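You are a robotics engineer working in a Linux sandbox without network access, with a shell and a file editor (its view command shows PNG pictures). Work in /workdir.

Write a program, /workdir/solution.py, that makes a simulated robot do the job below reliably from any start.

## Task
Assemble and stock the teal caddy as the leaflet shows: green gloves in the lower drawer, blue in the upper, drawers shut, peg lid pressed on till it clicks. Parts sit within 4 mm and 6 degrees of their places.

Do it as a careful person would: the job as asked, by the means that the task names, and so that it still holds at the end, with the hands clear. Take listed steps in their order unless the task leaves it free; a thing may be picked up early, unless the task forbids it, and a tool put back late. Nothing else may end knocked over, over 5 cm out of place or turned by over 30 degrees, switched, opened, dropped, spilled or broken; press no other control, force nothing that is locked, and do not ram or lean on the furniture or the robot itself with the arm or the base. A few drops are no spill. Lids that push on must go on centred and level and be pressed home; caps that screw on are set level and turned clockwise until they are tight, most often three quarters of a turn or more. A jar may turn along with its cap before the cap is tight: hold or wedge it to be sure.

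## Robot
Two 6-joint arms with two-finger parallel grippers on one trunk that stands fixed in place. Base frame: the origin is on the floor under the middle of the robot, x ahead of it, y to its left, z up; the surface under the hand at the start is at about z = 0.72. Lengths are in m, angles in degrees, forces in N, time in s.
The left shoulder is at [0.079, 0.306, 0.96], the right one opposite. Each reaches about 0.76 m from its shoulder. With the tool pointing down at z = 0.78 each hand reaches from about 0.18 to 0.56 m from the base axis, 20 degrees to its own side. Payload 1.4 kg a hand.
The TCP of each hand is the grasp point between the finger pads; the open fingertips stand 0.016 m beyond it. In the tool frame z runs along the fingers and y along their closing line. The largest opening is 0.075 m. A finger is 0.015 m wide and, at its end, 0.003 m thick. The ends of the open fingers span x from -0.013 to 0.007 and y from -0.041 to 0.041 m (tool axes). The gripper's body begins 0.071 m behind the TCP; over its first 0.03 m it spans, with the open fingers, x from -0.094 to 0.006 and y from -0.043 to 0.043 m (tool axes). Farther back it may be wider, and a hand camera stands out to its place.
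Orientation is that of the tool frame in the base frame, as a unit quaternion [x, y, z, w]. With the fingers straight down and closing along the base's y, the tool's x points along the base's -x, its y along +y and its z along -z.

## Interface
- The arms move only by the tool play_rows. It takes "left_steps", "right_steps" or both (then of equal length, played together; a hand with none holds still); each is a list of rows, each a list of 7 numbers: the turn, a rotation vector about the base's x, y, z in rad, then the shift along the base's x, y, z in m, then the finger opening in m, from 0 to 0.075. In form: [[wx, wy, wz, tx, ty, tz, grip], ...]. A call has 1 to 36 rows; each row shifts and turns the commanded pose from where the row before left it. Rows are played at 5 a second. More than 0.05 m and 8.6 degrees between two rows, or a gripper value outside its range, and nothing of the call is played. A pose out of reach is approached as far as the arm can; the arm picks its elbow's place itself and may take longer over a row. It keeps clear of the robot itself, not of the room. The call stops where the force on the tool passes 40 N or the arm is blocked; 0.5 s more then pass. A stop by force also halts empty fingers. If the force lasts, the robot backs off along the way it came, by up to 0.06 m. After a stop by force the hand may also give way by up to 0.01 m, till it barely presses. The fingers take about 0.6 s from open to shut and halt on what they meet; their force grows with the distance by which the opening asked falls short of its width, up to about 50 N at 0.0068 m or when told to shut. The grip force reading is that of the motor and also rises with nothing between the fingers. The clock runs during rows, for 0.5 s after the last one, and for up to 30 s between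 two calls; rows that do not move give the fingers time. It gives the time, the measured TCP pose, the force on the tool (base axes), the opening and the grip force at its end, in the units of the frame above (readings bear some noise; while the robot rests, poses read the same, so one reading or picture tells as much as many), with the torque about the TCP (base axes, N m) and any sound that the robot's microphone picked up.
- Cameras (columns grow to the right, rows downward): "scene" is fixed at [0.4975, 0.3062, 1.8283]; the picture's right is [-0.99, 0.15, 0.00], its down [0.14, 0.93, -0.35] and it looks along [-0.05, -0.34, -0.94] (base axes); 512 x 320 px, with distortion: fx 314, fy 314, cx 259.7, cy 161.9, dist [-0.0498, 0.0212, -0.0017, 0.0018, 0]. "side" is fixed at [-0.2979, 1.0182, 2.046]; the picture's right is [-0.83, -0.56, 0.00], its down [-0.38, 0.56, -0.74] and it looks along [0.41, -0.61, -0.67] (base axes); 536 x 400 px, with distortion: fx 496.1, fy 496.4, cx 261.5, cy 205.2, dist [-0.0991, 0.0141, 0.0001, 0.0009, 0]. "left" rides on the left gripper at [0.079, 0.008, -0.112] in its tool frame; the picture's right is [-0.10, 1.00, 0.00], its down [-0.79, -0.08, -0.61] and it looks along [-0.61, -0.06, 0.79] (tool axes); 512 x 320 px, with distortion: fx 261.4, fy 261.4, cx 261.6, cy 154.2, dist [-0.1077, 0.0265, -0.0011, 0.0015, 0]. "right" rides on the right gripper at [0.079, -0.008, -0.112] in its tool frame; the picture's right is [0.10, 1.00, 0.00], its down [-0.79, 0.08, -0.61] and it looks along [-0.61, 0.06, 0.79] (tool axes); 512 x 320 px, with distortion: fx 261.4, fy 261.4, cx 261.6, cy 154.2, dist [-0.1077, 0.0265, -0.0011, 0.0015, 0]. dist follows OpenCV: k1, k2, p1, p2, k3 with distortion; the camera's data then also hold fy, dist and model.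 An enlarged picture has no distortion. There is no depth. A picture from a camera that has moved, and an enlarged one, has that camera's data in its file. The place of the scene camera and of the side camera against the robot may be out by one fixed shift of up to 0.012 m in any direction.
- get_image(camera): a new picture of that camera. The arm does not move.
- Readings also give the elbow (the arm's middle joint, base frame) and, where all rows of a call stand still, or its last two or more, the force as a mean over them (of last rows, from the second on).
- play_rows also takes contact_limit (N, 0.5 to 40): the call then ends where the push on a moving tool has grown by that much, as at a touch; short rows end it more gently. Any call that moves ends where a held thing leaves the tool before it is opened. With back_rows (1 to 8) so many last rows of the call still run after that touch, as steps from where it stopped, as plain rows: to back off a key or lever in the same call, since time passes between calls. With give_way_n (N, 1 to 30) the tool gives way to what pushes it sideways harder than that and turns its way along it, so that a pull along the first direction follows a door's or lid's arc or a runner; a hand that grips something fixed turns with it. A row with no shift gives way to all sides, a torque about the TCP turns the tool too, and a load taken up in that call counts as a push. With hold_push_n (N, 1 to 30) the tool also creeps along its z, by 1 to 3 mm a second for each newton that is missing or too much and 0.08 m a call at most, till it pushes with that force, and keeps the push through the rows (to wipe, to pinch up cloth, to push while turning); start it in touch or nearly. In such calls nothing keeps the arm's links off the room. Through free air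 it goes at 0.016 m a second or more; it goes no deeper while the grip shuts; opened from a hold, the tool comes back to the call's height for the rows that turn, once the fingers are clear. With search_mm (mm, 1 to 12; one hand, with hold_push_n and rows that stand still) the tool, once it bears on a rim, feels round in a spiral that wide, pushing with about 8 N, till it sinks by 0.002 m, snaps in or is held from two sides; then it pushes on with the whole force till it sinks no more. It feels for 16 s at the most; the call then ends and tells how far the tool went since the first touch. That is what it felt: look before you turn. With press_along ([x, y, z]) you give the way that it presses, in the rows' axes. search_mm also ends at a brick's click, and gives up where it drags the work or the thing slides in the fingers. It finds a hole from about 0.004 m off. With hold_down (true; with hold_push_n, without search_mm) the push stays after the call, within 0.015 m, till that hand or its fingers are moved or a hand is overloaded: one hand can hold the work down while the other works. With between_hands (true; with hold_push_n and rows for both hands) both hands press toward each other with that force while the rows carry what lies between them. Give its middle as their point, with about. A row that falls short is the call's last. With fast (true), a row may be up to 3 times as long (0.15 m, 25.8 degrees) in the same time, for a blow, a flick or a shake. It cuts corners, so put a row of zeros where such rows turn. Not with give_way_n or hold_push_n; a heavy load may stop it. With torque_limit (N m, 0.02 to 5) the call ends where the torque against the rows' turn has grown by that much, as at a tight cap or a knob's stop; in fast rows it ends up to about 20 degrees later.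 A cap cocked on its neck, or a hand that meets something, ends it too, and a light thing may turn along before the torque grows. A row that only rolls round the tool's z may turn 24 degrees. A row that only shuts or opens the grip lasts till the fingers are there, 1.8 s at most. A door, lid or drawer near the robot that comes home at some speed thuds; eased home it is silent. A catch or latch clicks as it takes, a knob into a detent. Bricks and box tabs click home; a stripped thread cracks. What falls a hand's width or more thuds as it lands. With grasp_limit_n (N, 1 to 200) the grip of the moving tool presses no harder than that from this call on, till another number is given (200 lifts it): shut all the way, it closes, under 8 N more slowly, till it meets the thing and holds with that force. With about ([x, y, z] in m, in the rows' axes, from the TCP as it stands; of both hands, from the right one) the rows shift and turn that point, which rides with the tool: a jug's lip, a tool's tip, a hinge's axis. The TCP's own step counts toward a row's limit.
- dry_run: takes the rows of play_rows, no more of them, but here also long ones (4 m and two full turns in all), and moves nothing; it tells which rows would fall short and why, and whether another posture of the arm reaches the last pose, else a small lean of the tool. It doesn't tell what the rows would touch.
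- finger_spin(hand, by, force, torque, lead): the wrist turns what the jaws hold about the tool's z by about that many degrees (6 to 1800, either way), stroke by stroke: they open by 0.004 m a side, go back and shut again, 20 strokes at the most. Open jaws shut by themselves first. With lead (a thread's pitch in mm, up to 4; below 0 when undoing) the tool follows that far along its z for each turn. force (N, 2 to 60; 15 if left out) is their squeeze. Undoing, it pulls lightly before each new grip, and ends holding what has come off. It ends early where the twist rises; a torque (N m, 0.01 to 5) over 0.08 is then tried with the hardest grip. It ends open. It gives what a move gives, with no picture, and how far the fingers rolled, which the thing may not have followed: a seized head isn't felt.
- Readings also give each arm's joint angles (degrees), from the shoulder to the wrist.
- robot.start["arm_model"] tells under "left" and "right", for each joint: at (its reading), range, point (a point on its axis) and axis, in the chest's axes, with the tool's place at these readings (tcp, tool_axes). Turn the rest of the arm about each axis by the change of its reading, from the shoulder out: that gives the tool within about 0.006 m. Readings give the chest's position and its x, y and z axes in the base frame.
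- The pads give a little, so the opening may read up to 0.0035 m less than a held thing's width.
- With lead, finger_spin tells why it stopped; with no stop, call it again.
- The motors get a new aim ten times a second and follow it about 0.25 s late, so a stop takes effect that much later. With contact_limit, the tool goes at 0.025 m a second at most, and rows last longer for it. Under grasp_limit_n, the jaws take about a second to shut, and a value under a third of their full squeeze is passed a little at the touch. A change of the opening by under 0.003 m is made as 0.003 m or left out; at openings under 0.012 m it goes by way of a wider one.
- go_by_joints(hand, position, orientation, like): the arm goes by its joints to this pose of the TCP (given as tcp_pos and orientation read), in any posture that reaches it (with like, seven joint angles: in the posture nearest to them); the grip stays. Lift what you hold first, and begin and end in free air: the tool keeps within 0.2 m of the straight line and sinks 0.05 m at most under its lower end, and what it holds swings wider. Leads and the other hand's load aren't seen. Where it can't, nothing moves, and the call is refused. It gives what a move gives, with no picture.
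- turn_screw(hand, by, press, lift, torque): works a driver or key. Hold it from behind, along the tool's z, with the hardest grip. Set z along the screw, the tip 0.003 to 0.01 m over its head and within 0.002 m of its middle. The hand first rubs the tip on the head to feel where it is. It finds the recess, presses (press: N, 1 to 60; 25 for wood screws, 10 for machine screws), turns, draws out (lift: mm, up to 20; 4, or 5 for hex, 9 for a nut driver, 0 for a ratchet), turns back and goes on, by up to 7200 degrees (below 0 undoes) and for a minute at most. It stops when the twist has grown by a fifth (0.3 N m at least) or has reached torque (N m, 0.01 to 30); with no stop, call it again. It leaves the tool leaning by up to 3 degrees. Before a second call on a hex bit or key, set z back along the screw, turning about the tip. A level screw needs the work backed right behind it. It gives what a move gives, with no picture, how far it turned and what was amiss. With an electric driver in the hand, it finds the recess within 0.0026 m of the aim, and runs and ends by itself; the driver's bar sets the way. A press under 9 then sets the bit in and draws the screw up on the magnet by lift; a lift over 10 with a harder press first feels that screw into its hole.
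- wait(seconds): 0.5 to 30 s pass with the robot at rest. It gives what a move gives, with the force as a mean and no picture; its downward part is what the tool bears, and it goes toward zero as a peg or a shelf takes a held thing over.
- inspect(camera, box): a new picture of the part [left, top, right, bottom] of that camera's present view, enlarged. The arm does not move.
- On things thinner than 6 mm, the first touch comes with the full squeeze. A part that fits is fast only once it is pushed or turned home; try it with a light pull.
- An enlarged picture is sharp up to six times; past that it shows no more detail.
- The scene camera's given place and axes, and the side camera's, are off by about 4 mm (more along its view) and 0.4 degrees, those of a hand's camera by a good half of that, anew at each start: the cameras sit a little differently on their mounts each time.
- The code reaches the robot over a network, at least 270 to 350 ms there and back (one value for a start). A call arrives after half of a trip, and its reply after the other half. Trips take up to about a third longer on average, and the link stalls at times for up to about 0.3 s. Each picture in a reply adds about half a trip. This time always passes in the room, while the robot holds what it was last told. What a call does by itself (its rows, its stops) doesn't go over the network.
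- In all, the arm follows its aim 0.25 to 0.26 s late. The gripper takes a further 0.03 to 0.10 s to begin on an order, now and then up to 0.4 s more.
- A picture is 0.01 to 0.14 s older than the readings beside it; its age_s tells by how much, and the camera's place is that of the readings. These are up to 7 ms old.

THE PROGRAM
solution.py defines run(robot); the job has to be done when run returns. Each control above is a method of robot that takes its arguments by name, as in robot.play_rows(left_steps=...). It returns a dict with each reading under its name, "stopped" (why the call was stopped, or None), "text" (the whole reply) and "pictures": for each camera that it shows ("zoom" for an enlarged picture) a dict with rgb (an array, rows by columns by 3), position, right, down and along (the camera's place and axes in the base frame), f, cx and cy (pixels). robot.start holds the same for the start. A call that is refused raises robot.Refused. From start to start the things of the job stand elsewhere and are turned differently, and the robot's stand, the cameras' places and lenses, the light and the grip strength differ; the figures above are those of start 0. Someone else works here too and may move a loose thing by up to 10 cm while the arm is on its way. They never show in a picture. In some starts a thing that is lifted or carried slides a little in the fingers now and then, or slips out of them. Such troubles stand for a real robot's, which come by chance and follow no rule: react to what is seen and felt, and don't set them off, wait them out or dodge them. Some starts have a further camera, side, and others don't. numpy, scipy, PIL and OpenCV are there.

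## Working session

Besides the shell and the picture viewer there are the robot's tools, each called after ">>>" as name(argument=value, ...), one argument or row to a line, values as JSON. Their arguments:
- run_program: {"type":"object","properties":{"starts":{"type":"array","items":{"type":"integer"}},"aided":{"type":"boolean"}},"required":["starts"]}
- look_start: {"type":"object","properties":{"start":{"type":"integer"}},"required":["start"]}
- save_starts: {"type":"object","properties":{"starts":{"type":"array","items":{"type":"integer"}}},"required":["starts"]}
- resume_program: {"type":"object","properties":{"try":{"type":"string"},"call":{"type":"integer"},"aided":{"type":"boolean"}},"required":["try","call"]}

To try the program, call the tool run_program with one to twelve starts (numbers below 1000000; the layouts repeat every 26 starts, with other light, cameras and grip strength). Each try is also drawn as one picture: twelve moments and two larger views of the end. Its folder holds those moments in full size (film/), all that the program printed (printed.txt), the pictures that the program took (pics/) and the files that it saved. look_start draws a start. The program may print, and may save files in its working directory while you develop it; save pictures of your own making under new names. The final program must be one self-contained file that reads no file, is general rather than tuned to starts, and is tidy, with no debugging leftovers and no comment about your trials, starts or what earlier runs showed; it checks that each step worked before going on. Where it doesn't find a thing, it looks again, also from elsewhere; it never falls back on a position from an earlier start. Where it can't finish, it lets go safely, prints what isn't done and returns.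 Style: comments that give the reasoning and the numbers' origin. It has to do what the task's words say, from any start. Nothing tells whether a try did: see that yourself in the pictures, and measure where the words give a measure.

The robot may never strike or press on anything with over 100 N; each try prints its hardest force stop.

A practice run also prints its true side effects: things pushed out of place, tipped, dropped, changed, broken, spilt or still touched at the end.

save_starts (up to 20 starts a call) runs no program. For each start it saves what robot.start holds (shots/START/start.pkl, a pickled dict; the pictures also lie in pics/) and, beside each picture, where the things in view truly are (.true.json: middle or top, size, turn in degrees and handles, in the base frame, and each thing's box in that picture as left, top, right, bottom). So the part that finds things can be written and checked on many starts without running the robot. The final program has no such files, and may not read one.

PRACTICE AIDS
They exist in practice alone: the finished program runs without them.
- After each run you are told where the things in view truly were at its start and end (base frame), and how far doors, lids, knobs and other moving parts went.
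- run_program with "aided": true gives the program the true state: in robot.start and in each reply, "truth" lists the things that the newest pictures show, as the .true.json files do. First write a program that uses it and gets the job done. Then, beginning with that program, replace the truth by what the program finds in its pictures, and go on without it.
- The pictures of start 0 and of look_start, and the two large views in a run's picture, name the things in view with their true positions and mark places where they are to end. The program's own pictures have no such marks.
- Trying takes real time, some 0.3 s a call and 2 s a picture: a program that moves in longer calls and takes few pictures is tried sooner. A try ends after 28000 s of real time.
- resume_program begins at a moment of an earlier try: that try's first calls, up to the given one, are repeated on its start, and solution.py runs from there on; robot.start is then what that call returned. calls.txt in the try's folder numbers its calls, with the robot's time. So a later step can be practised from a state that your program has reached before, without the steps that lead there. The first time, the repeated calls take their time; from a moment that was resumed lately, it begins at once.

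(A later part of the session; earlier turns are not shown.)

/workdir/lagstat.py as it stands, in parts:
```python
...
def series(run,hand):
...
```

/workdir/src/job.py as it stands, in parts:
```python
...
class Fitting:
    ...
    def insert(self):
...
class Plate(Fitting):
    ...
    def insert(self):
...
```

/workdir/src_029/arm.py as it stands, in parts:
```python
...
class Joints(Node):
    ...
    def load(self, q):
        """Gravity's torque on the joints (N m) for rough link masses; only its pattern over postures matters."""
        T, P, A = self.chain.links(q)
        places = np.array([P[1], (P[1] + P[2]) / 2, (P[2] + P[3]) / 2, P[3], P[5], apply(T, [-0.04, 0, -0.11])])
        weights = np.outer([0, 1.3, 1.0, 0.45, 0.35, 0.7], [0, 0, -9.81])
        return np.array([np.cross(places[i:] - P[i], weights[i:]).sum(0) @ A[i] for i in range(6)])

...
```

```bash
cd /workdir && cat src/kin.py src/debug.py; cat t/a.py; cat lg.sh
```

```text
"""Assembles and stocks the teal caddy, in the order of its leaflet.

The arms are soft and their readings are degrees off, while the parts fit with half a millimetre to spare.
So everything rests on pictures: each thing has a solid model whose edges are fitted to them, and one
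Gaussian belief holds the places of the things together with the errors of the arms and the cameras.
Shapes are given in mm and all else in m; the shapes were measured in enlarged pictures.
"""
import contextlib
import itertools
import math

import cv2
import numpy as np
from scipy.spatial import ConvexHull
from scipy.spatial.transform import Rotation


# ---------------------------------------------------------------- rigid motions and the arm's geometry

def rot(v):
    return cv2.Rodrigues(np.asarray(v, float).reshape(3, 1))[0]


def rotvec(R):
    return Rotation.from_matrix(R).as_rotvec()


def pose(R=None, p=(0, 0, 0)):
    T = np.eye(4)
    if R is not None:
        T[:3, :3] = R
    T[:3, 3] = p
    return T


def shift(x, y, z):
    """A pure shift, given in mm."""
    return pose(None, (x / 1000, y / 1000, z / 1000))


def turn(x=0.0, y=0.0, z=0.0):
    """A pure turn, given as a rotation vector in degrees."""
    return pose(rot(np.radians([x, y, z])))


def turned(T, degrees):
    """T turned about the vertical through its own origin."""
    return pose(turn(z=degrees)[:3, :3] @ T[:3, :3], T[:3, 3])


def inv(T):
    return pose(T[:3, :3].T, -T[:3, :3].T @ T[:3, 3])


def apply(T, X):
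    return np.asarray(X, float) @ T[:3, :3].T + T[:3, 3]


def nudged(T, twist):
    return T @ pose(rot(twist[3:]), twist[:3])


def twist_between(A, B):
    """The shift and turn, in A's axes, that take A to B."""
    D = inv(A) @ B
    return np.r_[D[:3, 3], rotvec(D[:3, :3])]


def apart(A, B):
    """How far two poses are from each other, in mm and degrees."""
    twist = twist_between(A, B)
    return 1000 * np.linalg.norm(twist[:3]), math.degrees(np.linalg.norm(twist[3:]))


def adjoint(T):
    """Takes a twist in T's own axes to one about the base's origin."""
    A = np.zeros((6, 6))
    A[:3, :3] = A[3:, 3:] = T[:3, :3]
    A[:3, 3:] = np.cross(T[:3, 3], T[:3, :3].T).T
    return A


def heading(T):
    return math.degrees(math.atan2(T[1, 0], T[0, 0]))


def aim(azimuth, tilt, roll=0.0):
    """The tool leaning by tilt from straight down, its fingers pointing toward azimuth and its camera behind."""
    return turn(z=azimuth) @ turn(y=180 - tilt) @ turn(z=roll)


def angle_about(axis, a, b):
    """The signed angles from a to b, seen along the axis."""
    dot = lambda u, v: (u * v).sum(-1)
    return np.arctan2(dot(axis, np.cross(a, b)), dot(a, b) - dot(a, axis) * dot(b, axis))


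def spun(axis, angle, v):
    """The vectors v turned about the axis by these angles."""
    c, s = np.cos(angle)[:, None], np.sin(angle)[:, None]
    return v * c + np.cross(axis, v) * s + axis * (axis * v).sum(-1, keepdims=True) * (1 - c)


class Chain:
    """An arm as its model tells it: a swivel, three joints in one plane and a wrist whose two axes meet."""

    USED = [0, 1, 3, 4, 5, 6]

    def __init__(self, model, chest):
        take = lambda key: np.array(model[key], float)[self.USED]
        self.at, self.range = np.radians(take('at')), np.radians(take('range'))
        self.point = apply(chest, take('point'))
        axis = take('axis') @ chest[:3, :3].T
        self.axis = axis / np.linalg.norm(axis, axis=1)[:, None]
        self.tool = chest @ pose(Rotation.from_matrix(np.array(model['tool_axes']).T).as_matrix(), model['tcp'])

    def forward(self, q):
        return self.links(q)[0]

    def carry(self, q, point):
        """Where a point of the tool's frame lies for each row of joint angles."""
        X = apply(self.tool, point)
        for i in reversed(range(6)):
            X = self.point[i] + spun(self.axis[i], q[:, i] - self.at[i], X - self.point[i])
        return X

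    def links(self, q):
        """The tool's pose, and a point on each joint's axis with its direction."""
        T = np.eye(4)
        points, axes = np.empty((6, 3)), np.empty((6, 3))
        for i in range(6):
            points[i], axes[i] = apply(T, self.point[i]), T[:3, :3] @ self.axis[i]
            R = rot(self.axis[i] * (q[i] - self.at[i]))
            T = T @ pose(R, self.point[i] - R @ self.point[i])
        return T @ self.tool, points, axes

    def inverse(self, goals, least=0.0):
        """Joint angles for tool poses, and the elbow's bend that these need (below 0: out of reach).

        The elbow is up and stays bent by the least angle given, even if the tool then falls short.
        """
        P, A, n = self.point, self.axis, self.axis[1]
        G = np.reshape(goals, (-1, 4, 4)) @ inv(self.tool)
        R = G[:, :3, :3]
        rest = P[5] + A[5] * (A[5] @ (P[4] - P[5]))
        wrist = R @ rest + G[:, :3, 3] - P[0]
        swivel = angle_about(A[0], np.cross(n, [0, 0, 1.0]), wrist)
        wrist, along, across = (spun(A[0], -swivel, v) for v in (wrist, R @ A[5], R @ A[4]))
        hinge = np.cross(n, along) * np.sign(A[4] @ np.cross(n, A[5]))
        hinge /= np.maximum(np.linalg.norm(hinge, axis=1), 1e-9)[:, None]
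        pitch = angle_about(n, A[4], hinge)
        span = P[0] + wrist - spun(n, pitch, rest - P[3]) - P[1]
        upper, fore = P[2] - P[1], P[3] - P[2]
        cosine = ((span ** 2).sum(1) - upper @ upper - fore @ fore) / (2 * math.sqrt((upper @ upper) * (fore @ fore)))
        bend = np.arccos(np.clip(cosine, -1, 1))
        elbow = np.maximum(bend, least) - angle_about(n, upper, fore)
        shoulder = angle_about(n, upper + spun(n, elbow, fore), span)
        q = self.at + np.c_[swivel, shoulder, elbow, pitch - shoulder - elbow,
                            angle_about(hinge, spun(n, pitch, A[5]), along), angle_about(along, hinge, across)]
        middle = self.range.mean(1)
        return (q - middle + math.pi) % (2 * math.pi) - math.pi + middle, bend - np.maximum(cosine - 1, 0)


# ---------------------------------------------------------------- development only
import pickle, sys, types, time, os
np.set_printoptions(precision=2, suppress=True, linewidth=220)
DEV = types.SimpleNamespace(calls=0, truth={}, spent={}, t0=time.time(), show=True, quiet=False)


def note(*a, out=False):
    words = [f'[{DEV.calls}]'] + [f'{x:.2f}' if isinstance(x, (float, np.floating)) else x for x in a]
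    with open('log.txt', 'a') as f:
        print(*words, file=f)
    if out:
        print(*words)


def tw(A, B):
    t = twist_between(A, B)
    return np.r_[t[:3] * 1000, np.degrees(t[3:])]


class Counted:
    def __init__(self, robot):
        self.robot, self.start, self.Refused = robot, robot.start, robot.Refused
        self.log('start', {}, self.start)

    def log(self, name, kw, r):
        if type(self.robot).__name__ != 'Replay':
            r = dict(r, pictures={c: {k: v for k, v in p.items() if k != 'rgb'} for c, p in (r.get('pictures') or {}).items()})
            with open('replies.pkl', 'ab') as f:
                pickle.dump((DEV.calls, name, kw, r), f)

    def __getattr__(self, name):
        def call(**kw):
            t = time.time()
            r = getattr(self.robot, name)(**kw)
            DEV.spent[name] = np.add(DEV.spent.get(name, 0), (1, time.time() - t, max(len(kw.get('left_steps', [])), len(kw.get('right_steps', [])))))
            DEV.calls += 1
            self.log(name, kw, r)
            if r.get('truth'):
                DEV.truth = r['truth']
            return r
        return call


def tell(arm):
    r = arm.reply
    text = [l for l in r['text'].splitlines() if any(w in l.lower() for w in ('sound', 'click', 'thud', 'heard', 'felt', 'sank', 'touch', 'reach'))]
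    if not DEV.quiet or text or r['stopped']:
        note(' ', arm.hand[0], 'tcp', arm.tool.world()[:3, 3] * 1000, 'lag', (arm.chain.forward(arm.joints.q)[:3, 3] - arm.chain.forward(arm.aim)[:3, 3]) * 1000,
             'F', r[arm.hand + '_ft_force'], 'op', 1000 * arm.opening, r['stopped'] or '', *text)


def show(bench, pics, name, hits=None):
    if hits is not None:
        note('look', name, ' '.join(f"{getattr(t, 'kind', 'hand')}:{support(h):.2f}/{len(h)}" for t, h in hits.items() if len(h) > 8 and 'holder' not in getattr(t, 'kind', '')))
    if not DEV.show:
        return
    ims, scene = [], bench.scene()
    with open('looks.pkl', 'ab') as f:
        pickle.dump(dict(call=DEV.calls, name=name, truth=DEV.truth, things=[(t.kind, t.world(), t.parent is not None and t.parent is not bench.caddy) for t in scene[:-2]],
                         hands=[(a.tool.world(), a.opening) for a in bench.arms],
                         pics=[dict(p.raw, pose=p.node.world(), rgb=cv2.imencode('.jpg', p.raw['rgb'], [cv2.IMWRITE_JPEG_QUALITY, 96])[1])
                               for p in (pics if isinstance(pics, list) else [pics])]), f)
    for pic in pics if isinstance(pics, list) else [pics]:
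        scale = 1.5 if pic.size[1] < 400 else 1
        im = cv2.resize(np.clip(pic.rgb[:, :, ::-1] * 1.3, 0, 255).astype(np.uint8), None, fx=scale, fy=scale, interpolation=cv2.INTER_CUBIC)
        for o in bench.belief.outlines([pic], scene[1:], scene):
            o.measure(3)
            for (u, v), w, s in zip((o.uv + 0.5) * scale - 0.5, o.match(2.0)[1], o.clear):
                cv2.circle(im, (int(round(u)), int(round(v))), 1, (0, 255, 0) if w > 0.25 else ((0, 0, 255) if s else (255, 0, 255)), -1)
        ims.append(im)
    cv2.imwrite(f'o{DEV.calls:03d}_{name}.jpg', np.hstack(ims), [cv2.IMWRITE_JPEG_QUALITY, 88])


def true_of(part):
    """The truth about a thing; of a Thing, as the believed middle less the true one."""
    name = part if isinstance(part, str) else part.kind
    found = [t for t in DEV.truth or [] if dict(lid='peg lid').get(name, name) in t['name']]
    if isinstance(part, str):
        return [(*(round(1000 * v) for v in t['centre']), t['yaw'], t['tilt']) for t in found]
    middle = apply(part.world(), (part.low + part.high) / 2)
    t = min(found, key=lambda t: np.linalg.norm(middle - t['centre']), default=None)
    return '' if t is None else f"off {np.round(1000 * (middle - t['centre'])).astype(int)} tilt {t['tilt']}"


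def tell_plan(value, f):
    g = f.grasp
    note('plan', f.step.name, f.arm.hand, value, 'turn', heading(inv(f.step.seat) @ f.seat), 'last', f.last[2, 3] * 1000, 'at', g[:3, 3] * 1000,
         'azimuth', round(math.degrees(math.atan2(g[1, 2], g[0, 2]))), 'tilt', round(math.degrees(math.acos(-g[2, 2]))))


class Saver(pickle.Pickler):
    def persistent_id(self, obj):
        if isinstance(obj, Counted):
            return ('robot',)
        if isinstance(obj, Step):
            return ('step', STEPS.index(obj))
        if isinstance(obj, type) and globals().get(obj.__name__) is obj and obj is not Rotation:
            return ('class', obj.__name__)
        return None

    def reducer_override(self, obj):
        if not isinstance(obj, type) and globals().get(type(obj).__name__) is type(obj) and not isinstance(obj, Counted):
            state = {k: v for k, v in obj.__dict__.items()}
            if isinstance(obj, Thing):
                state['solids'] = None
            if isinstance(obj, Picture):
                state['changes'], state['maps'], state['rgb'], state['raw'] = {}, {}, None, None
            if isinstance(obj, Arm):
                state['skins'], state['reply'] = {}, None
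            return object.__new__, (type(obj),), state
        return NotImplemented


def checkpoint(job, name):
    note('checkpoint', name, f'real {time.time() - DEV.t0:.0f} s, cpu {time.process_time():.0f} s', DEV.spent)
    with open(f'ck{DEV.calls:03d}.pkl', 'wb') as f:
        Saver(f).dump(job)


def load_job(path, robot):
    class Loader(pickle.Unpickler):
        def persistent_load(self, pid):
            return robot if pid[0] == 'robot' else STEPS[pid[1]] if pid[0] == 'step' else globals()[pid[1]]
    job = Loader(open(path, 'rb')).load()
    DEV.calls = int(os.path.basename(path)[2:-4])
    for n in job.belief.nodes:
        if isinstance(n, Thing):
            n.solids, n.round = SHAPES[n.kind], YAWS.get(n.kind) == [0]
    for a in job.arms:
        a.heard = getattr(a, 'heard', '')
        a.back, a.tool.solids = wrist_shape(1000 * a.mount[1, 3]), hand_shape(a.opening)
    return job
def run(robot):
    robot = Counted(robot)
    if RESUME:
        job = load_job(min(RESUME, key=lambda r: abs(r[0] - robot.start['clock']))[1], robot)
    else:
        job = Job(robot)
        job.begin()
    try:
        for step in STEPS[len(job.done):globals().get('UNTIL', 99)]:
            checkpoint(job, step.name)
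            job.carry_out(step)
        if 'UNTIL' not in globals():
            checkpoint(job, 'review')
            job.review()
    except Trouble as t:
        note('TROUBLE', t, out=True)
    checkpoint(job, 'end')
    job.finish()
#!/bin/bash
# lg.sh run [from [to]] : compact log
awk -v a=${2:-0} -v b=${3:-99999} '{ if (match($0,/^\[[0-9]+\]/)) n=substr($0,2,RLENGTH-2)+0; if (n>=a && n<=b) print }' /workdir/runs/$1/log.txt | sed -E 's/  +/ /g; s/\[ /[/g; s/ \]/]/g; s/ lag \[[^]]*\]//; s/ real .*//' | python3 -c "
import sys,re
for l in sys.stdin:
    l=l.rstrip()
    if ' look ' in l and '$V'=='':
        l=' '.join(w for w in l.split() if ':' not in w or float(w.split(':')[1].split('/')[0])<0.5 or w.startswith('caddy'))
    print(re.sub(r'(\d\.\d)\d+',r'\1',l) if ' look ' not in l else l)
" | cut -c1-220
```

```bash
cd /workdir && ./lg.sh 030_start136 345 380; python3 - <<'E'
import pickle
f=open('runs/030_start136/replies.pkl','rb')
rs=[]
while True:
    try: rs.append(pickle.load(f))
    except EOFError: break
for n,name,kw,r in rs:
    if n in (358,359,360): print(n,name,{k:(len(v) if isinstance(v,list) else v) for k,v in kw.items()}); print(r['text'])
E
```

```text
[345] look right caddy:0.90/101
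[346] r tcp [666.1 -417.3 756.7] F [-0.9, 0.0, 0.3] op 39.7
[347] r tcp [665.7 -418.2 755.9] F [-2.0, 1.5, 0.4] op 21.3
[347] route top 890.2 ease 0.9
[348] r tcp [631.8 -35.1 872.9] F [2.4, 1.2, -0.4] op 21.3
[350] look right hand:0.38/65 caddy:0.74/418 drawer:0.48/43
[350] at [-4.1 -3.5 16.4 -0.7 1.0 0.] in hand [-1.4 -0.0 0.3 0.1 -0.5 -0.0] off [-1 -5 0] tilt 2
[351] r tcp [636.4 -32.4 866.3] F [-4.6, -1.2, -0.7] op 21.3
[353] look right hand:0.38/64 caddy:0.67/436 blue:0.32/10 drawer:0.49/44
[353] at [0.1 0.0 9.4 -0.2 0.5 0.1] in hand [-1.4 -0.0 0.0 0.2 -0.3 -0.] off [-1 -5 1] tilt 1
[354] r tcp [639.7 -29.6 860.8] F [1.1, -0.3, 0.5] op 21.3
[356] look right hand:0.39/64 caddy:0.66/421 drawer:0.49/43
[356] at [4.3 1.3 4.2 -0.1 -0.2 0.2] in hand [-1.1 -0.0 0.2 0.2 0.1 0.0] off [-1 -4 0] tilt 0
[357] r tcp [641.8 -28.8 865.2] F [-2.6, -1.9, -1.5] op 21.3
[358] r tcp [641.8 -28.4 865.6] F [4.6, 2.1, -1.8] op 21.3
[359] r tcp [641.3 -27.4 865.2] F [-7.0, -3.0, 0.1] op 21.3 stopped in row 16 (right hand): the arm was blocked; the commanded pose is now the measured one
[359] TROUBLE the lid does not click
[359] checkpoint trouble
[360] l tcp [500.6 175.3 1027.8] F [-0.1, -0.1, 0.3] op 23.2
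[361] r tcp [636.9 -29.7 858.2] F [-5.6, -2.5, 0.3] op 21.3
[361] route top 1027.8 ease 0.8
[362] l tcp [201.4 451.9 960.4] F [1.5, -0.3, -0.1] op 23.2
[362] route top 962.0 ease 1.0
[363] r tcp [190.1 -451.5 941.5] F [0.7, -1.2, -0.2] op 21.3
[367] plan the peg lid right 1.4 turn 0.0 last 0.0 at [-0.8 -0.4 32.2] azimuth 30 tilt 50
[367] route top 983.4 ease 0.5
[368] l tcp [572.1 131.9 956.3] F [-0.8, 0.0, -0.2] op 23.2
[369] look left hand:0.44/60 caddy:0.73/143 purple:0.49/13
[369] watch 0.9 0.9 [571.8 132.8 955.8]
[369] route top 945.4 ease 1.0
[370] r tcp [623.6 -25.4 880.6] F [-0.2, -0.1, -1.3] op 21.3
[372] look right hand:0.37/64 caddy:0.58/291
[372] at [-11.3 5.7 24.8 0.6 1.4 -0.1] in hand [-0.8 -0.0 0.0 -0.0 -2.4 -0.0] off [-1 -4 1] tilt 2
[373] r tcp [626.6 -33.4 860.7] F [-3.2, -1.7, 0.4] op 21.3
[375] look right hand:0.40/65 caddy:0.55/287
[375] at [-11.3 -2.3 4.1 -1. 2.5 -0.1] in hand [-0.3 -0. 0.1 -0.0 -2.8 -0.0] off [-1 -7 0] tilt 3
[376] r tcp [628.6 -33.5 860.7] F [-2.3, -0.3, -1.1] op 21.3
[378] look right hand:0.39/66 caddy:0.59/321 drawer:0.41/48 pink:0.46/16
[378] at [-8.9 -2.6 4.0 -0.8 2.4 0.0] in hand [-0.2 0. 0.3 -0.0 -3. -0.1] off [-1 -6 0] tilt 3
[379] r tcp [630.7 -33.4 860.7] F [1.5, 2.0, -1.2] op 21.3
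358 play_rows {'right_steps': 24}
clock: 792.8
left_tcp_pos: [0.5004, 0.18, 1.0231]
left_orientation: [0.482, 0.839, -0.137, 0.211]
left_ft_force: [0.3, 0.2, 0.0]
left_moment: [0.02, -0.02, -0.02]
left_opening: 0.0161
left_grasp_force: 0.1
left_joint angles: [10.8, 34.2, 0.0, 50.8, 76.2, 67.4, -45.2]
left_elbow: [0.225, 0.2682, 1.178]
right_tcp_pos: [0.6418, -0.014, 0.8835]
right_orientation: [-0.274, 0.845, 0.103, 0.448]
right_ft_force: [4.6, 2.1, -1.8]
right_moment: [-0.01, 0.05, 0.01]
right_opening: 0.0213
right_grasp_force: 57.3
right_joint angles: [25.6, 53.5, 0.0, 63.8, 8.1, 85.8, -8.1]
right_elbow: [0.2691, -0.199, 1.1172]
right joints allow a turn about the tool's z of: [120.0, -110.0]
chest position: [-0.0, -0.0, 0.96]
chest axes: [[1.0, 0.0, 0.0], [0.0, 1.0, 0.0], [0.0, 0.0, 1.0]]
359 play_rows {'right_steps': 28}
clock: 796.8
left_tcp_pos: [0.5002, 0.1803, 1.0232]
left_orientation: [0.482, 0.839, -0.138, 0.21]
left_ft_force: [-1.7, -0.1, -1.0]
left_moment: [-0.03, -0.05, 0.01]
left_opening: 0.0161
left_grasp_force: 0.1
left_joint angles: [10.8, 34.3, 0.0, 50.6, 76.4, 67.4, -45.2]
left_elbow: [0.2259, 0.2678, 1.178]
right_tcp_pos: [0.6412, -0.013, 0.8833]
right_orientation: [-0.276, 0.842, 0.103, 0.452]
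right_ft_force: [-7.0, -3.0, 0.1]
right_moment: [-0.06, -0.03, -0.02]
right_opening: 0.0213
right_grasp_force: 57.5
right_joint angles: [25.7, 53.2, 0.0, 64.8, 6.9, 85.7, -8.3]
right_elbow: [0.2681, -0.1999, 1.118]
right joints allow a turn about the tool's z of: [120.0, -110.0]
chest position: [-0.0001, -0.0, 0.96]
chest axes: [[1.0, -0.0001, 0.0001], [0.0001, 1.0, 0.0], [-0.0001, 0.0, 1.0]]
stops so far: 1
stopped in row 16 (right hand): the arm was blocked; the commanded pose is now the measured one
360 play_rows {'left_steps': 2}
clock: 798.2
left_tcp_pos: [0.5002, 0.1804, 1.0233]
left_orientation: [0.482, 0.839, -0.138, 0.21]
left_ft_force: [-0.1, -0.1, 0.3]
left_mean force: [0.47, -0.36, 0.34]
left_moment: [0.04, 0.0, -0.03]
left_opening: 0.0232
left_grasp_force: 0.0
left_joint angles: [10.8, 34.2, 0.0, 50.6, 76.3, 67.4, -45.2]
left_elbow: [0.225, 0.268, 1.1781]
right_tcp_pos: [0.6372, -0.0151, 0.8759]
right_orientation: [-0.277, 0.849, 0.101, 0.439]
right_ft_force: [-3.6, -2.2, 0.8]
right_mean force: [-4.56, -2.35, 0.83]
right_moment: [-0.06, -0.14, -0.02]
right_opening: 0.0213
right_grasp_force: 57.4
right_joint angles: [25.7, 53.5, 0.0, 64.7, 8.3, 85.8, -8.3]
right_elbow: [0.269, -0.1991, 1.1169]
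left joints allow a turn about the tool's z of: [70.0, -170.0]
chest position: [-0.0, -0.0, 0.96]
chest axes: [[1.0, 0.0, 0.0], [0.0, 1.0, 0.0], [0.0, 0.0, 1.0]]
stops so far: 1
```

```bash
cd /workdir && cat lagstat.py ed.py off.py /tmp/w1.py build.py; ls runs | tail -20; cat runs/030_start136/printed.txt | tail -30
```

```text
from off import *
from replay import records
def series(run,hand):
    R=records('/workdir/runs/'+run); st=R[0][3]
    ch=Chain(st['arm_model'][hand], pose(np.array(st['chest axes']).T, st['chest position']))
    cmd=ch.tool.copy(); out=[]; qr0=ch.at
    for n,name,kw,r in R[1:]:
        if name=='play_rows' and hand+'_steps' in kw:
            path=[cmd]
            for row in kw[hand+'_steps']: cmd=pose(rot(row[:3])@cmd[:3,:3],cmd[:3,3]+row[3:6]); path.append(cmd)
            rd=pose(Rotation.from_quat(r[hand+'_orientation']).as_matrix(),r[hand+'_tcp_pos'])
            qc=ch.inverse(path)[0]; qr=ch.inverse(rd)[0][0]
            out.append((n,np.degrees(qc),np.degrees(qr),np.degrees(qr-qr0),r)); qr0=qr
            if r['stopped']: cmd=rd
    return out
if __name__=='__main__':
    for n,qc,qr,dr,r in series(sys.argv[1],sys.argv[2]):
        if int(sys.argv[3])<=n<=int(sys.argv[4]): print(n,len(qc)-1,'dcmd',qc[-1]-qc[0],'dread',dr,'lag',qc[-1]-qr)
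"""Helpers for editing the sources: from ed import *"""
def sub(f,a,b,n=1):
    f=f if '/' in f else f'/workdir/src/{f}.py'; s=open(f).read(); assert a in s,(f,a); open(f,'w').write(s.replace(a,b,n))
def span(f,a,b,new):
    f=f if '/' in f else f'/workdir/src/{f}.py'; s=open(f).read(); i=s.index(a); j=s.index(b,i) if b else len(s); open(f,'w').write(s[:i]+new+s[j:])
"""Offline: a Job with things at their true places for a stand (planner tests)."""
import sys; sys.path.insert(0,'/workdir')
from dev import *
import types
ns={'__name__':'sol'}; exec(compile(open('/workdir/solution.py').read(),'/workdir/solution.py','exec'),ns)
os.makedirs('/tmp/rp',exist_ok=True); os.chdir('/tmp/rp')
ns['note']=lambda *a,out=False: print(*[f'{x:.2f}' if isinstance(x,(float,np.floating)) else x for x in a])
globals().update({k:v for k,v in ns.items() if k[:2]!='__'})
STANDS={0:(620,-260),1:(620,-310),2:(670,-360),5:(620,-210),6:(670,-310),7:(670,-210),12:(570,-210),13:(620,-360),18:(570,-260)}
LAY=dict(caddy=[(-5,193)],long=[(0,0)],short=[(-165,56),(-165,98),(-165,140)],drawer=[(5,403),(5,530)],green=[(-190,535)],blue=[(-190,440)],tape=[(-215,360)],
         pink=[(-140,-125)],red=[(-140,-45)],brown=[(-225,5)],yellow=[(-225,-60)],purple=[(-225,-130)],lid=[(5,-100)])
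def make_job(n):
    start=pickle.load(open(f'/workdir/shots/{n}/start.pkl','rb'))
    job=Job(types.SimpleNamespace(start=start)); x0,y0=STANDS[n]
    P=lambda x,y: shift(x0+x,y0+y,724)
    job.tray.local=P(-90,205); lay={k:list(v) for k,v in LAY.items()}
    for t in list(job.missing):
        t.local=P(*lay[t.kind].pop()); job.things.append(t); job.missing.remove(t)
        if t.kind+'_holder' in SHAPES:
            h=job.new(t.kind+'_holder'); h.local=t.local.copy(); job.things.append(h)
    return job
import sys; sys.path.insert(0,'/workdir')
from off import *
for n in map(int,sys.argv[1:]):
    job=make_job(n); job.origin=job.caddy.world()[:3,3]
    def slide(place): job.caddy.local=place; print(' slide',(place[:2,3]-job.origin[:2])*1000,heading(place))
    job.slide=slide; job.look=lambda *a:None; job.use=lambda *a:None
    def travel(arm,T): job.view_=T
    job.travel=travel
    print('== stand',n)
    for step in STEPS:
        if not job.done or step.kind in('short','drawer'): job.arrange(step)
        v,f=job.plan(step)
        if f is None: print('NO PLAN',step.name); part=[t for t in job.things if t.kind==step.kind and t in job.unfitted()][0]; job.belief.put(part,step.seat,job.caddy,spreads(1,1)); job.done[step]=types.SimpleNamespace(part=part); continue
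        part=f.part; tell_plan(v,f)
        poses = [job.caddy.world() @ f.seat @ T for T in (f.last, shift(0, 0, 70) @ f.offsets[0], *f.offsets[:2])]
        job.watcher=None; t=time.time()
        ns['note']=lambda *a,out=False: a[0]=='NO WATCHER' and print(*a) or a[0]=='watch' and print('      watch',round(a[2],2),job.view_[:3,3]*1000)
        job.watch(f.arm, part, poses[-1], [T @ f.grasp for T in [shift(0, 0, 60) @ part.world()] + poses])
        ns['note']=note
        job.belief.put(part,f.seat,job.caddy,spreads(1,1)); job.done[step]=types.SimpleNamespace(part=part)
"""build.py [final] | [main file] [checkpoint]"""
import sys,re
mods=['kin','shapes','vision','belief','arm','plan','bench','job']
src=''.join(open(f'/workdir/src/{m}.py').read() for m in mods)
a=sys.argv[1:]
if a[:1]==['final']:
    src=''.join(l for l in src.splitlines(True) if not l.rstrip().endswith('#dev'))
else:
    src+=open('/workdir/src/debug.py').read()
    ck=[x for x in a if x.endswith('.pkl')]
    def clock(p):
        n=int(p[-7:-4]); return [float(l.split()[1]) for l in open('/workdir/'+p[:-9]+'calls.txt') if l.split()[:1]==[str(n)]][0]
    src+=f"\nRESUME = {[(clock(p),'/workdir/'+p) for p in ck]!r}\n"
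    for x in a:
        if x.endswith('.py'): src+='\n\n'+open(x).read()
        elif '=' in x: src+=x+'\n'
compile(src,'solution.py','exec')
open('/workdir/solution.py','w').write(src)
027_start104
027_start105
027_start106
027_start109
027_start110
027_start114
027_start117
027_start122
028_start100
028_start104
028_start106
028_start110
029_start104
029_start106
029_start110
029_start116
030_start132
030_start136
030_start137
030_start142
Attempt 1 at the upper drawer: the drawer is not where it was.
Attempt 1 at the peg lid: the lid does not click.
Attempt 1 at the red carton: the part rests on something above its place.
Attempt 2 at the red carton: the caddy is not seen.
Attempt 3 at the red carton: the caddy is not seen.
Attempt 4 at the red carton: the caddy is not seen.
Attempt 5 at the red carton: the caddy is not seen.
Attempt 6 at the red carton: the caddy is not seen.
[571] TROUBLE the red carton could not be fitted
```

```bash
cd /workdir && python3 build.py t/a.py && python3 - <<'E'
import sys; sys.path.insert(0,'/workdir')
from lagstat import *
for run in ['029_start104','029_start106','029_start110','029_start116','030_start132','030_start137','030_start142']:
    for hand in 'left','right':
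        L=np.array([qc[-1]-qr for n,qc,qr,dr,r in series(run,hand)])
        print(run,hand[0],len(L),'p3',np.percentile(L,3,axis=0),'p97',np.percentile(L,97,axis=0))
E
for r in 029_start104 029_start106 029_start110 029_start116 030_start136; do echo $r; ./lg.sh $r | grep -A14 'plan the peg lid' >/dev/null; ./lg.sh $r | awk '/plan the peg lid/{p=1} /plan the tape/{p=0} p' | grep -E ' at |snap' | cut -c1-120; done
```

```text
029_start104 l 79 p3 [-0.2  -0.31 -1.15 -0.78 -0.29 -0.15] p97 [0.33 0.61 0.41 0.59 0.84 0.4 ]
029_start104 r 157 p3 [-0.42 -0.68 -0.63 -1.2  -0.65 -0.5 ] p97 [0.17 0.63 0.78 0.67 0.58 0.31]
029_start106 l 34 p3 [-0.57 -0.53 -2.02 -1.18 -0.49 -0.47] p97 [0.26 1.26 0.79 0.86 0.57 0.33]
029_start106 r 233 p3 [-0.29 -0.72 -1.27 -0.85 -0.44 -0.6 ] p97 [0.3  0.75 0.87 1.23 0.54 0.54]
029_start110 l 54 p3 [-0.87 -0.82 -1.05 -0.92 -0.41 -0.57] p97 [0.12 0.61 0.42 0.65 0.7  0.16]
029_start110 r 92 p3 [-0.51 -0.94 -0.85 -1.03 -0.64 -0.57] p97 [0.24 0.69 1.54 1.05 0.48 0.31]
029_start116 l 83 p3 [-0.24 -0.5  -1.05 -0.62 -0.25 -0.3 ] p97 [0.28 0.63 0.28 0.52 0.44 0.35]
029_start116 r 134 p3 [-0.22 -0.7  -0.86 -1.29 -0.54 -0.41] p97 [0.27 0.6  0.73 0.6  0.52 0.28]
030_start132 l 51 p3 [-0.6  -0.55 -1.21 -0.49 -0.41 -0.45] p97 [0.2  0.67 0.79 0.81 0.67 0.26]
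030_start132 r 120 p3 [ -0.14  -0.45 -51.57 -40.68  -0.78  -9.42] p97 [149.86  61.47   0.5    3.57  36.51 144.63]
030_start137 l 66 p3 [-0.39 -0.92 -1.3  -0.53 -0.95 -1.02] p97 [0.51 0.72 0.61 1.09 1.45 0.54]
030_start137 r 60 p3 [-0.61 -1.04 -0.6  -1.49 -0.44 -0.63] p97 [0.35 0.7  1.6  0.17 0.47 0.41]
030_start142 l 89 p3 [-0.37 -0.54 -1.14 -1.31 -0.5  -0.52] p97 [0.35 0.63 0.59 0.97 0.4  0.3 ]
030_start142 r 88 p3 [-0.25 -0.56 -1.4  -1.58 -0.74 -0.22] p97 [0.36 0.75 0.8  0.6  0.49 0.72]
029_start104
[287] plan the peg lid right 1.1 turn 0.0 last 0.0 at [0. 0. 33.] azimuth 30 tilt 50
[299] at [-3.7 -2.6 21.5 -0.4 1.1 0.0] in hand [2.0 -0.0 -0.9 -0.1 -0.0 0.1] off [13 5 0] tilt 1
[302] at [-0.6 -1.0 9.3 -0.3 0.4 -0.0] in hand [1.8 -0.0 -1.1 -0.1 0.0 0.1] off [12 6 1] tilt 0
[305] at [1.1 0.3 9.3 -0. -0. -0.1] in hand [1.9 -0.1 -1.2 -0.2 0.1 0.1] off [13 6 1] tilt 0
[308] at [0.7 -0.5 8.0 -0.2 -0.0 0.2] in hand [2.0 -0.1 -1.2 -0.2 0.1 0.1] off [12 5 1] tilt 0
[311] at [0.1 0.0 1.9 0.3 -0.3 0.3] in hand [2.2 -0.1 -1.3 -0.3 -0.2 0.2] off [12 4 0] tilt 0
[312] r tcp [604.9 -5.5 859.3] F [3.8, 2.1, -1.3] op 21.1 heard: snap
029_start106
[297] plan the peg lid right 0.3 turn 0.0 last 0.0 at [0. 0. 33.] azimuth 30 tilt 50
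[309] at [-5.8 0.7 20.3 0.3 1.3 0.2] in hand [1.0 -0.0 -0.1 -0.2 -0.1 0.2] off [2 2 1] tilt 2
[312] at [-0.2 -2.5 11.3 -0.2 0.2 -0.2] in hand [0.8 -0.0 -0.3 -0.3 0.1 0.2] off [2 2 1] tilt 1
[315] at [0.2 -2.0 9.6 -0.1 0.2 -0.0] in hand [0.9 -0.0 -0.7 -0.4 0.0 0.2] off [1 2 1] tilt 0
[318] at [-1.1 -0.9 5.6 0.0 0.1 0.0] in hand [1.0 -0.0 -0.5 -0.4 0.0 0.2] off [2 3 1] tilt 0
[321] at [0.4 -0.3 10.2 0.1 -0. 0.0] in hand [1.1 -0.0 -0.4 -0.4 -0.0 0.2] off [1 2 1] tilt 0
[324] at [-0.0 0.2 2.3 0.0 -0.6 0.2] in hand [1.3 -0.0 -0.8 -0.5 -0.3 0.2] off [1 3 1] tilt 1
[325] r tcp [642.4 -105.4 858.7] F [-5.6, -3.1, -3.0] op 21.0 heard: snap
029_start110
029_start116
[256] plan the peg lid right 1.3 turn 0.0 last 0.0 at [0. 0. 33.] azimuth 50 tilt 50
[270] at [-4.5 -1.5 22.8 -0.4 0.9 -0.1] in hand [-1.4 0.0 -1.3 0.1 0.3 -0.0] off [-8 5 0] tilt 1
[273] at [-1.9 -0.9 8.3 0.1 0.2 1.0] in hand [-1.4 0.1 -1. 0.0 0.1 -0.0] off [-7 5 1] tilt 0
[276] at [4.0 0.0 12.9 0.0 -0.7 -0.9] in hand [-1.5 0.0 -1.1 0.0 0.2 -0.0] off [-8 6 1] tilt 1
[279] at [-3.1 -0.6 6.5 -0.2 0.5 0.0] in hand [-1.5 0.0 -1.2 0.1 0.3 -0.0] off [-8 7 1] tilt 1
[282] at [-0.6 0.6 11.9 -0.0 0.0 0.2] in hand [-1.4 0.1 -1.2 0.1 0.3 -0.0] off [-7 5 1] tilt 0
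[285] at [0.5 -0.8 1.6 0.4 -0.1 0.1] in hand [-1.3 0.1 -1.4 0.1 0.4 -0.0] off [-8 5 0] tilt 0
[286] r tcp [571.6 47.8 856.4] F [-0.5, -0.8, -3.0] op 21.3 heard: snap
030_start136
[341] plan the peg lid right 1.1 turn 0.0 last 0.0 at [0. 0. 33.] azimuth 30 tilt 50
[350] at [-4.1 -3.5 16.4 -0.7 1.0 0.] in hand [-1.4 -0.0 0.3 0.1 -0.5 -0.0] off [-1 -5 0] tilt 2
[353] at [0.1 0.0 9.4 -0.2 0.5 0.1] in hand [-1.4 -0.0 0.0 0.2 -0.3 -0.] off [-1 -5 1] tilt 1
[356] at [4.3 1.3 4.2 -0.1 -0.2 0.2] in hand [-1.1 -0.0 0.2 0.2 0.1 0.0] off [-1 -4 0] tilt 0
[367] plan the peg lid right 1.4 turn 0.0 last 0.0 at [-0.8 -0.4 32.2] azimuth 30 tilt 50
[372] at [-11.3 5.7 24.8 0.6 1.4 -0.1] in hand [-0.8 -0.0 0.0 -0.0 -2.4 -0.0] off [-1 -4 1] tilt 2
[375] at [-11.3 -2.3 4.1 -1. 2.5 -0.1] in hand [-0.3 -0. 0.1 -0.0 -2.8 -0.0] off [-1 -7 0] tilt 3
[378] at [-8.9 -2.6 4.0 -0.8 2.4 0.0] in hand [-0.2 0. 0.3 -0.0 -3. -0.1] off [-1 -6 0] tilt 3
[381] at [-6.2 -2.6 3.4 -0.8 2.0 0.] in hand [-0.2 0.0 0.4 -0.0 -2.8 -0.1] off [-1 -6 0] tilt 2
[384] at [-5.0 -2.6 2.5 -0.5 1.2 -0.0] in hand [-0.2 0.0 0.7 -0.0 -2.8 -0.1] off [-1 -6 0] tilt 2
[387] at [0.2 -1.2 0.7 -0.4 0.4 -0.1] in hand [-0.3 0.0 0.3 -0.0 -2.5 -0.2] off [-1 -5 0] tilt 0
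[388] r tcp [634.9 -31.7 857.5] F [2.5, 1.0, -0.6] op 21.3 heard: snap
```

```bash
cd /workdir && cat sup.py /tmp/sa.py; ls -la /tmp/*.pkl
```

```text
"""collects per-point hits at believed and displaced poses from looks.pkl"""
from off import *
import glob
def looks(run):
    with open(f'/workdir/runs/{run}/looks.pkl','rb') as f:
        while True:
            try: yield pickle.load(f)
            except EOFError: return
def build(L):
    things=[]
    for k,T,held in L['things']:
        t=Thing(k); t.local=T; t.held=held; things.append(t)
    hands=[Node(T,None,hand_shape(o),0.0007) for T,o in L['hands']]
    for h in hands: h.kind='hand'; h.held=False
    pics=[Picture(dict(p,rgb=cv2.imdecode(p['rgb'],1)),Node(p['pose'])) for p in L['pics']]
    return things,hands,pics
def pts(pics,t,scene):
    out=[]
    for p in pics:
        if p.shows(t):
            o=Outline(p,t,scene)
            if len(o.points)>=4:
                o.measure(3); out.append(np.c_[np.minimum(o.match(2.0)[1]/0.4,1),o.clear,o.kinds])
    return np.vstack(out) if out else np.zeros((0,6))
if __name__=='__main__':
    rng=np.random.default_rng(0); res=[]
    for run in sys.argv[2:]:
        for i,L in enumerate(looks(run)):
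            if L['name']=='survey' or i<10 or i%2: continue
            things,hands,pics=build(L); scene=things+hands
            for t in things:
                if t.kind not in YAWS: continue
                a=pts(pics,t,scene)
                if len(a)<25: continue
                T=t.local; ang=rng.uniform(0,6.3); r=rng.uniform(12,50)
                t.local=shift(r*math.cos(ang),r*math.sin(ang),0)@T; b=pts(pics,t,scene); t.local=T
                res.append((run,L['call'],t.kind,t.held,a,b))
    pickle.dump(res,open(sys.argv[1],'wb'))
import pickle,numpy as np
np.set_printoptions(precision=2,suppress=True,linewidth=200)
R=pickle.load(open('/tmp/s1.pkl','rb'))+pickle.load(open('/tmp/s2.pkl','rb'))
def cls(a):
    hit,clear,hollow,exposed,albedo,jumps=a.T>0.5
    return np.select([exposed&~clear,clear&albedo,clear&jumps,clear,hollow,jumps],[0,1,2,3,4,5],6)
names='exposed albedo shade-jump shade-fold hollow faint-jump faint'.split()
print(names)
for kind in sorted({r[2] for r in R}):
    a=np.vstack([r[4] for r in R if r[2]==kind]); b=np.vstack([r[5] for r in R if r[2]==kind])
    print(f'{kind:7s}',' '.join(f'{(cls(a)==c).mean():.2f}:{a[cls(a)==c,0].mean() if (cls(a)==c).any() else 0:.2f}/{b[cls(b)==c,0].mean() if (cls(b)==c).any() else 0:.2f} ' for c in range(7)))
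def variant(w,scale):
    w=np.array(w); scale=np.array(scale)
    def f(a):
        c=cls(a); return (w[c]*a[:,0]*scale[c]).sum()/(w[c].sum()+4), w[c].sum()
    return f
V=dict(now=variant([0,1,1,1,0,0,0],[1]*7), all=variant([1]*7,[1]*7), alb=variant([0,1,0,0,0,0,0],[1]*7),
  third=variant([.33,1,.33,.33,.33,.33,.33],[1]*7), third0=variant([.33,1,.33,.33,0,.33,0],[1]*7), third_s=variant([.33,1,.33,.33,.33,.33,.33],[1.3,1,1.3,1.3,1.3,1.3,1.3]),
  jumps=variant([.5,1,.5,0,0,.5,0],[1]*7), jumps3=variant([.33,1,.33,0,0,.33,0],[1]*7))
for name,f in V.items():
    line=f'{name:8s}'
    for kinds in (('lid',),('drawer',),('caddy',),('long','short'),('brown','pink','purple','yellow','red','tape','green','blue')):
        a=np.array([f(r[4]) for r in R if r[2] in kinds]); b=np.array([f(r[5]) for r in R if r[2] in kinds])
        a,b=a[a[:,1]>=20,0],b[b[:,1]>=20,0]
        line+=f' | {len(a)} {np.percentile(a,[2,10,50])} {np.percentile(b,[90,99])}'
    print(line)
-rw-r--r-- 1 agent agent 19788818 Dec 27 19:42 /tmp/s1.pkl
-rw-r--r-- 1 agent agent 22520800 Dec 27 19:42 /tmp/s2.pkl
-rw-r--r-- 1 agent agent     5122 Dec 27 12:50 /tmp/views.pkl
```

```bash
cd /workdir && python3 /tmp/sa.py
```

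```text
['exposed', 'albedo', 'shade-jump', 'shade-fold', 'hollow', 'faint-jump', 'faint']
blue    0.00:1.00/0.16  0.80:0.90/0.18  0.06:0.86/0.39  0.00:0.00/0.07  0.05:0.50/0.24  0.08:0.75/0.16  0.00:0.41/0.28 
brown   0.00:0.65/0.24  0.71:0.77/0.09  0.01:0.73/0.22  0.06:0.57/0.19  0.01:0.40/0.57  0.06:0.63/0.21  0.15:0.33/0.20 
caddy   0.00:0.00/0.00  0.40:0.90/0.18  0.07:0.58/0.10  0.21:0.60/0.14  0.14:0.44/0.15  0.12:0.56/0.16  0.06:0.45/0.13 
drawer  0.12:0.82/0.34  0.38:0.71/0.13  0.16:0.72/0.17  0.02:0.60/0.16  0.09:0.58/0.19  0.20:0.73/0.18  0.03:0.66/0.19 
green   0.00:0.00/0.00  0.92:0.85/0.15  0.00:0.00/0.00  0.00:0.00/0.00  0.03:0.38/0.04  0.05:0.75/0.15  0.00:0.88/0.02 
lid     0.15:0.64/0.31  0.17:0.85/0.23  0.08:0.59/0.17  0.06:0.42/0.18  0.18:0.50/0.24  0.32:0.51/0.23  0.03:0.40/0.26 
long    0.07:0.76/0.29  0.53:0.96/0.08  0.03:0.91/0.09  0.32:0.67/0.16  0.00:0.55/0.16  0.05:0.46/0.16  0.00:0.67/0.13 
pink    0.15:0.54/0.21  0.58:0.78/0.12  0.00:0.86/0.14  0.02:0.59/0.24  0.00:0.00/0.13  0.07:0.58/0.22  0.17:0.19/0.21 
purple  0.03:0.48/0.20  0.82:0.76/0.09  0.03:0.31/0.10  0.06:0.08/0.14  0.01:0.51/0.14  0.04:0.51/0.16  0.01:0.26/0.12 
red     0.00:0.00/0.00  0.68:0.93/0.10  0.02:0.43/0.19  0.15:0.74/0.12  0.00:0.00/0.00  0.02:0.09/0.10  0.13:0.42/0.11 
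short   0.01:0.71/0.21  0.32:0.95/0.08  0.13:0.94/0.10  0.28:0.92/0.17  0.07:0.57/0.15  0.12:0.78/0.15  0.07:0.84/0.12 
tape    0.03:0.58/0.30  0.61:0.90/0.16  0.03:0.89/0.22  0.07:0.91/0.20  0.01:0.68/0.21  0.21:0.34/0.30  0.03:0.43/0.24 
yellow  0.00:0.00/0.00  0.79:0.80/0.08  0.02:0.31/0.18  0.19:0.46/0.13  0.00:0.59/0.00  0.00:0.17/0.08  0.00:0.00/0.07 
now      | 269 [0.15 0.4  0.71] [0.43 0.7 ] | 278 [0.25 0.46 0.65] [0.32 0.58] | 445 [0.55 0.63 0.78] [0.34 0.55] | 695 [0.59 0.72 0.86] [0.22 0.63] | 757 [0.42 0.62 0.81] [0.31 0.55]
all      | 339 [0.22 0.41 0.58] [0.4  0.56] | 370 [0.33 0.49 0.67] [0.38 0.53] | 445 [0.52 0.6  0.68] [0.3  0.47] | 771 [0.52 0.67 0.82] [0.26 0.59] | 800 [0.35 0.53 0.75] [0.31 0.54]
alb      | 185 [0.1  0.52 0.84] [0.46 0.76] | 234 [0.3  0.41 0.66] [0.33 0.65] | 443 [0.64 0.76 0.9 ] [0.42 0.62] | 402 [0.55 0.75 0.88] [0.17 0.59] | 742 [0.44 0.63 0.83] [0.3  0.54]
third    | 299 [0.18 0.42 0.63] [0.4  0.58] | 318 [0.31 0.5  0.67] [0.36 0.54] | 444 [0.59 0.68 0.78] [0.35 0.53] | 588 [0.61 0.73 0.84] [0.19 0.57] | 776 [0.4  0.59 0.79] [0.3  0.57]
third0   | 285 [0.2  0.41 0.67] [0.41 0.61] | 304 [0.3  0.49 0.67] [0.38 0.56] | 444 [0.61 0.71 0.82] [0.37 0.57] | 559 [0.57 0.74 0.84] [0.2  0.58] | 755 [0.43 0.61 0.8 ] [0.3  0.57]
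third_s  | 299 [0.21 0.5  0.73] [0.47 0.64] | 318 [0.34 0.55 0.74] [0.43 0.6 ] | 444 [0.61 0.71 0.83] [0.37 0.54] | 588 [0.65 0.78 0.9 ] [0.21 0.59] | 776 [0.41 0.61 0.81] [0.32 0.59]
jumps    | 312 [0.25 0.44 0.64] [0.41 0.57] | 326 [0.27 0.49 0.68] [0.39 0.54] | 443 [0.63 0.72 0.83] [0.38 0.55] | 519 [0.54 0.72 0.85] [0.21 0.57] | 760 [0.44 0.59 0.8 ] [0.31 0.57]
jumps3   | 279 [0.2  0.42 0.68] [0.43 0.62] | 303 [0.32 0.49 0.67] [0.38 0.56] | 443 [0.63 0.75 0.85] [0.39 0.58] | 479 [0.61 0.75 0.86] [0.18 0.56] | 753 [0.44 0.6  0.81] [0.3  0.57]
```

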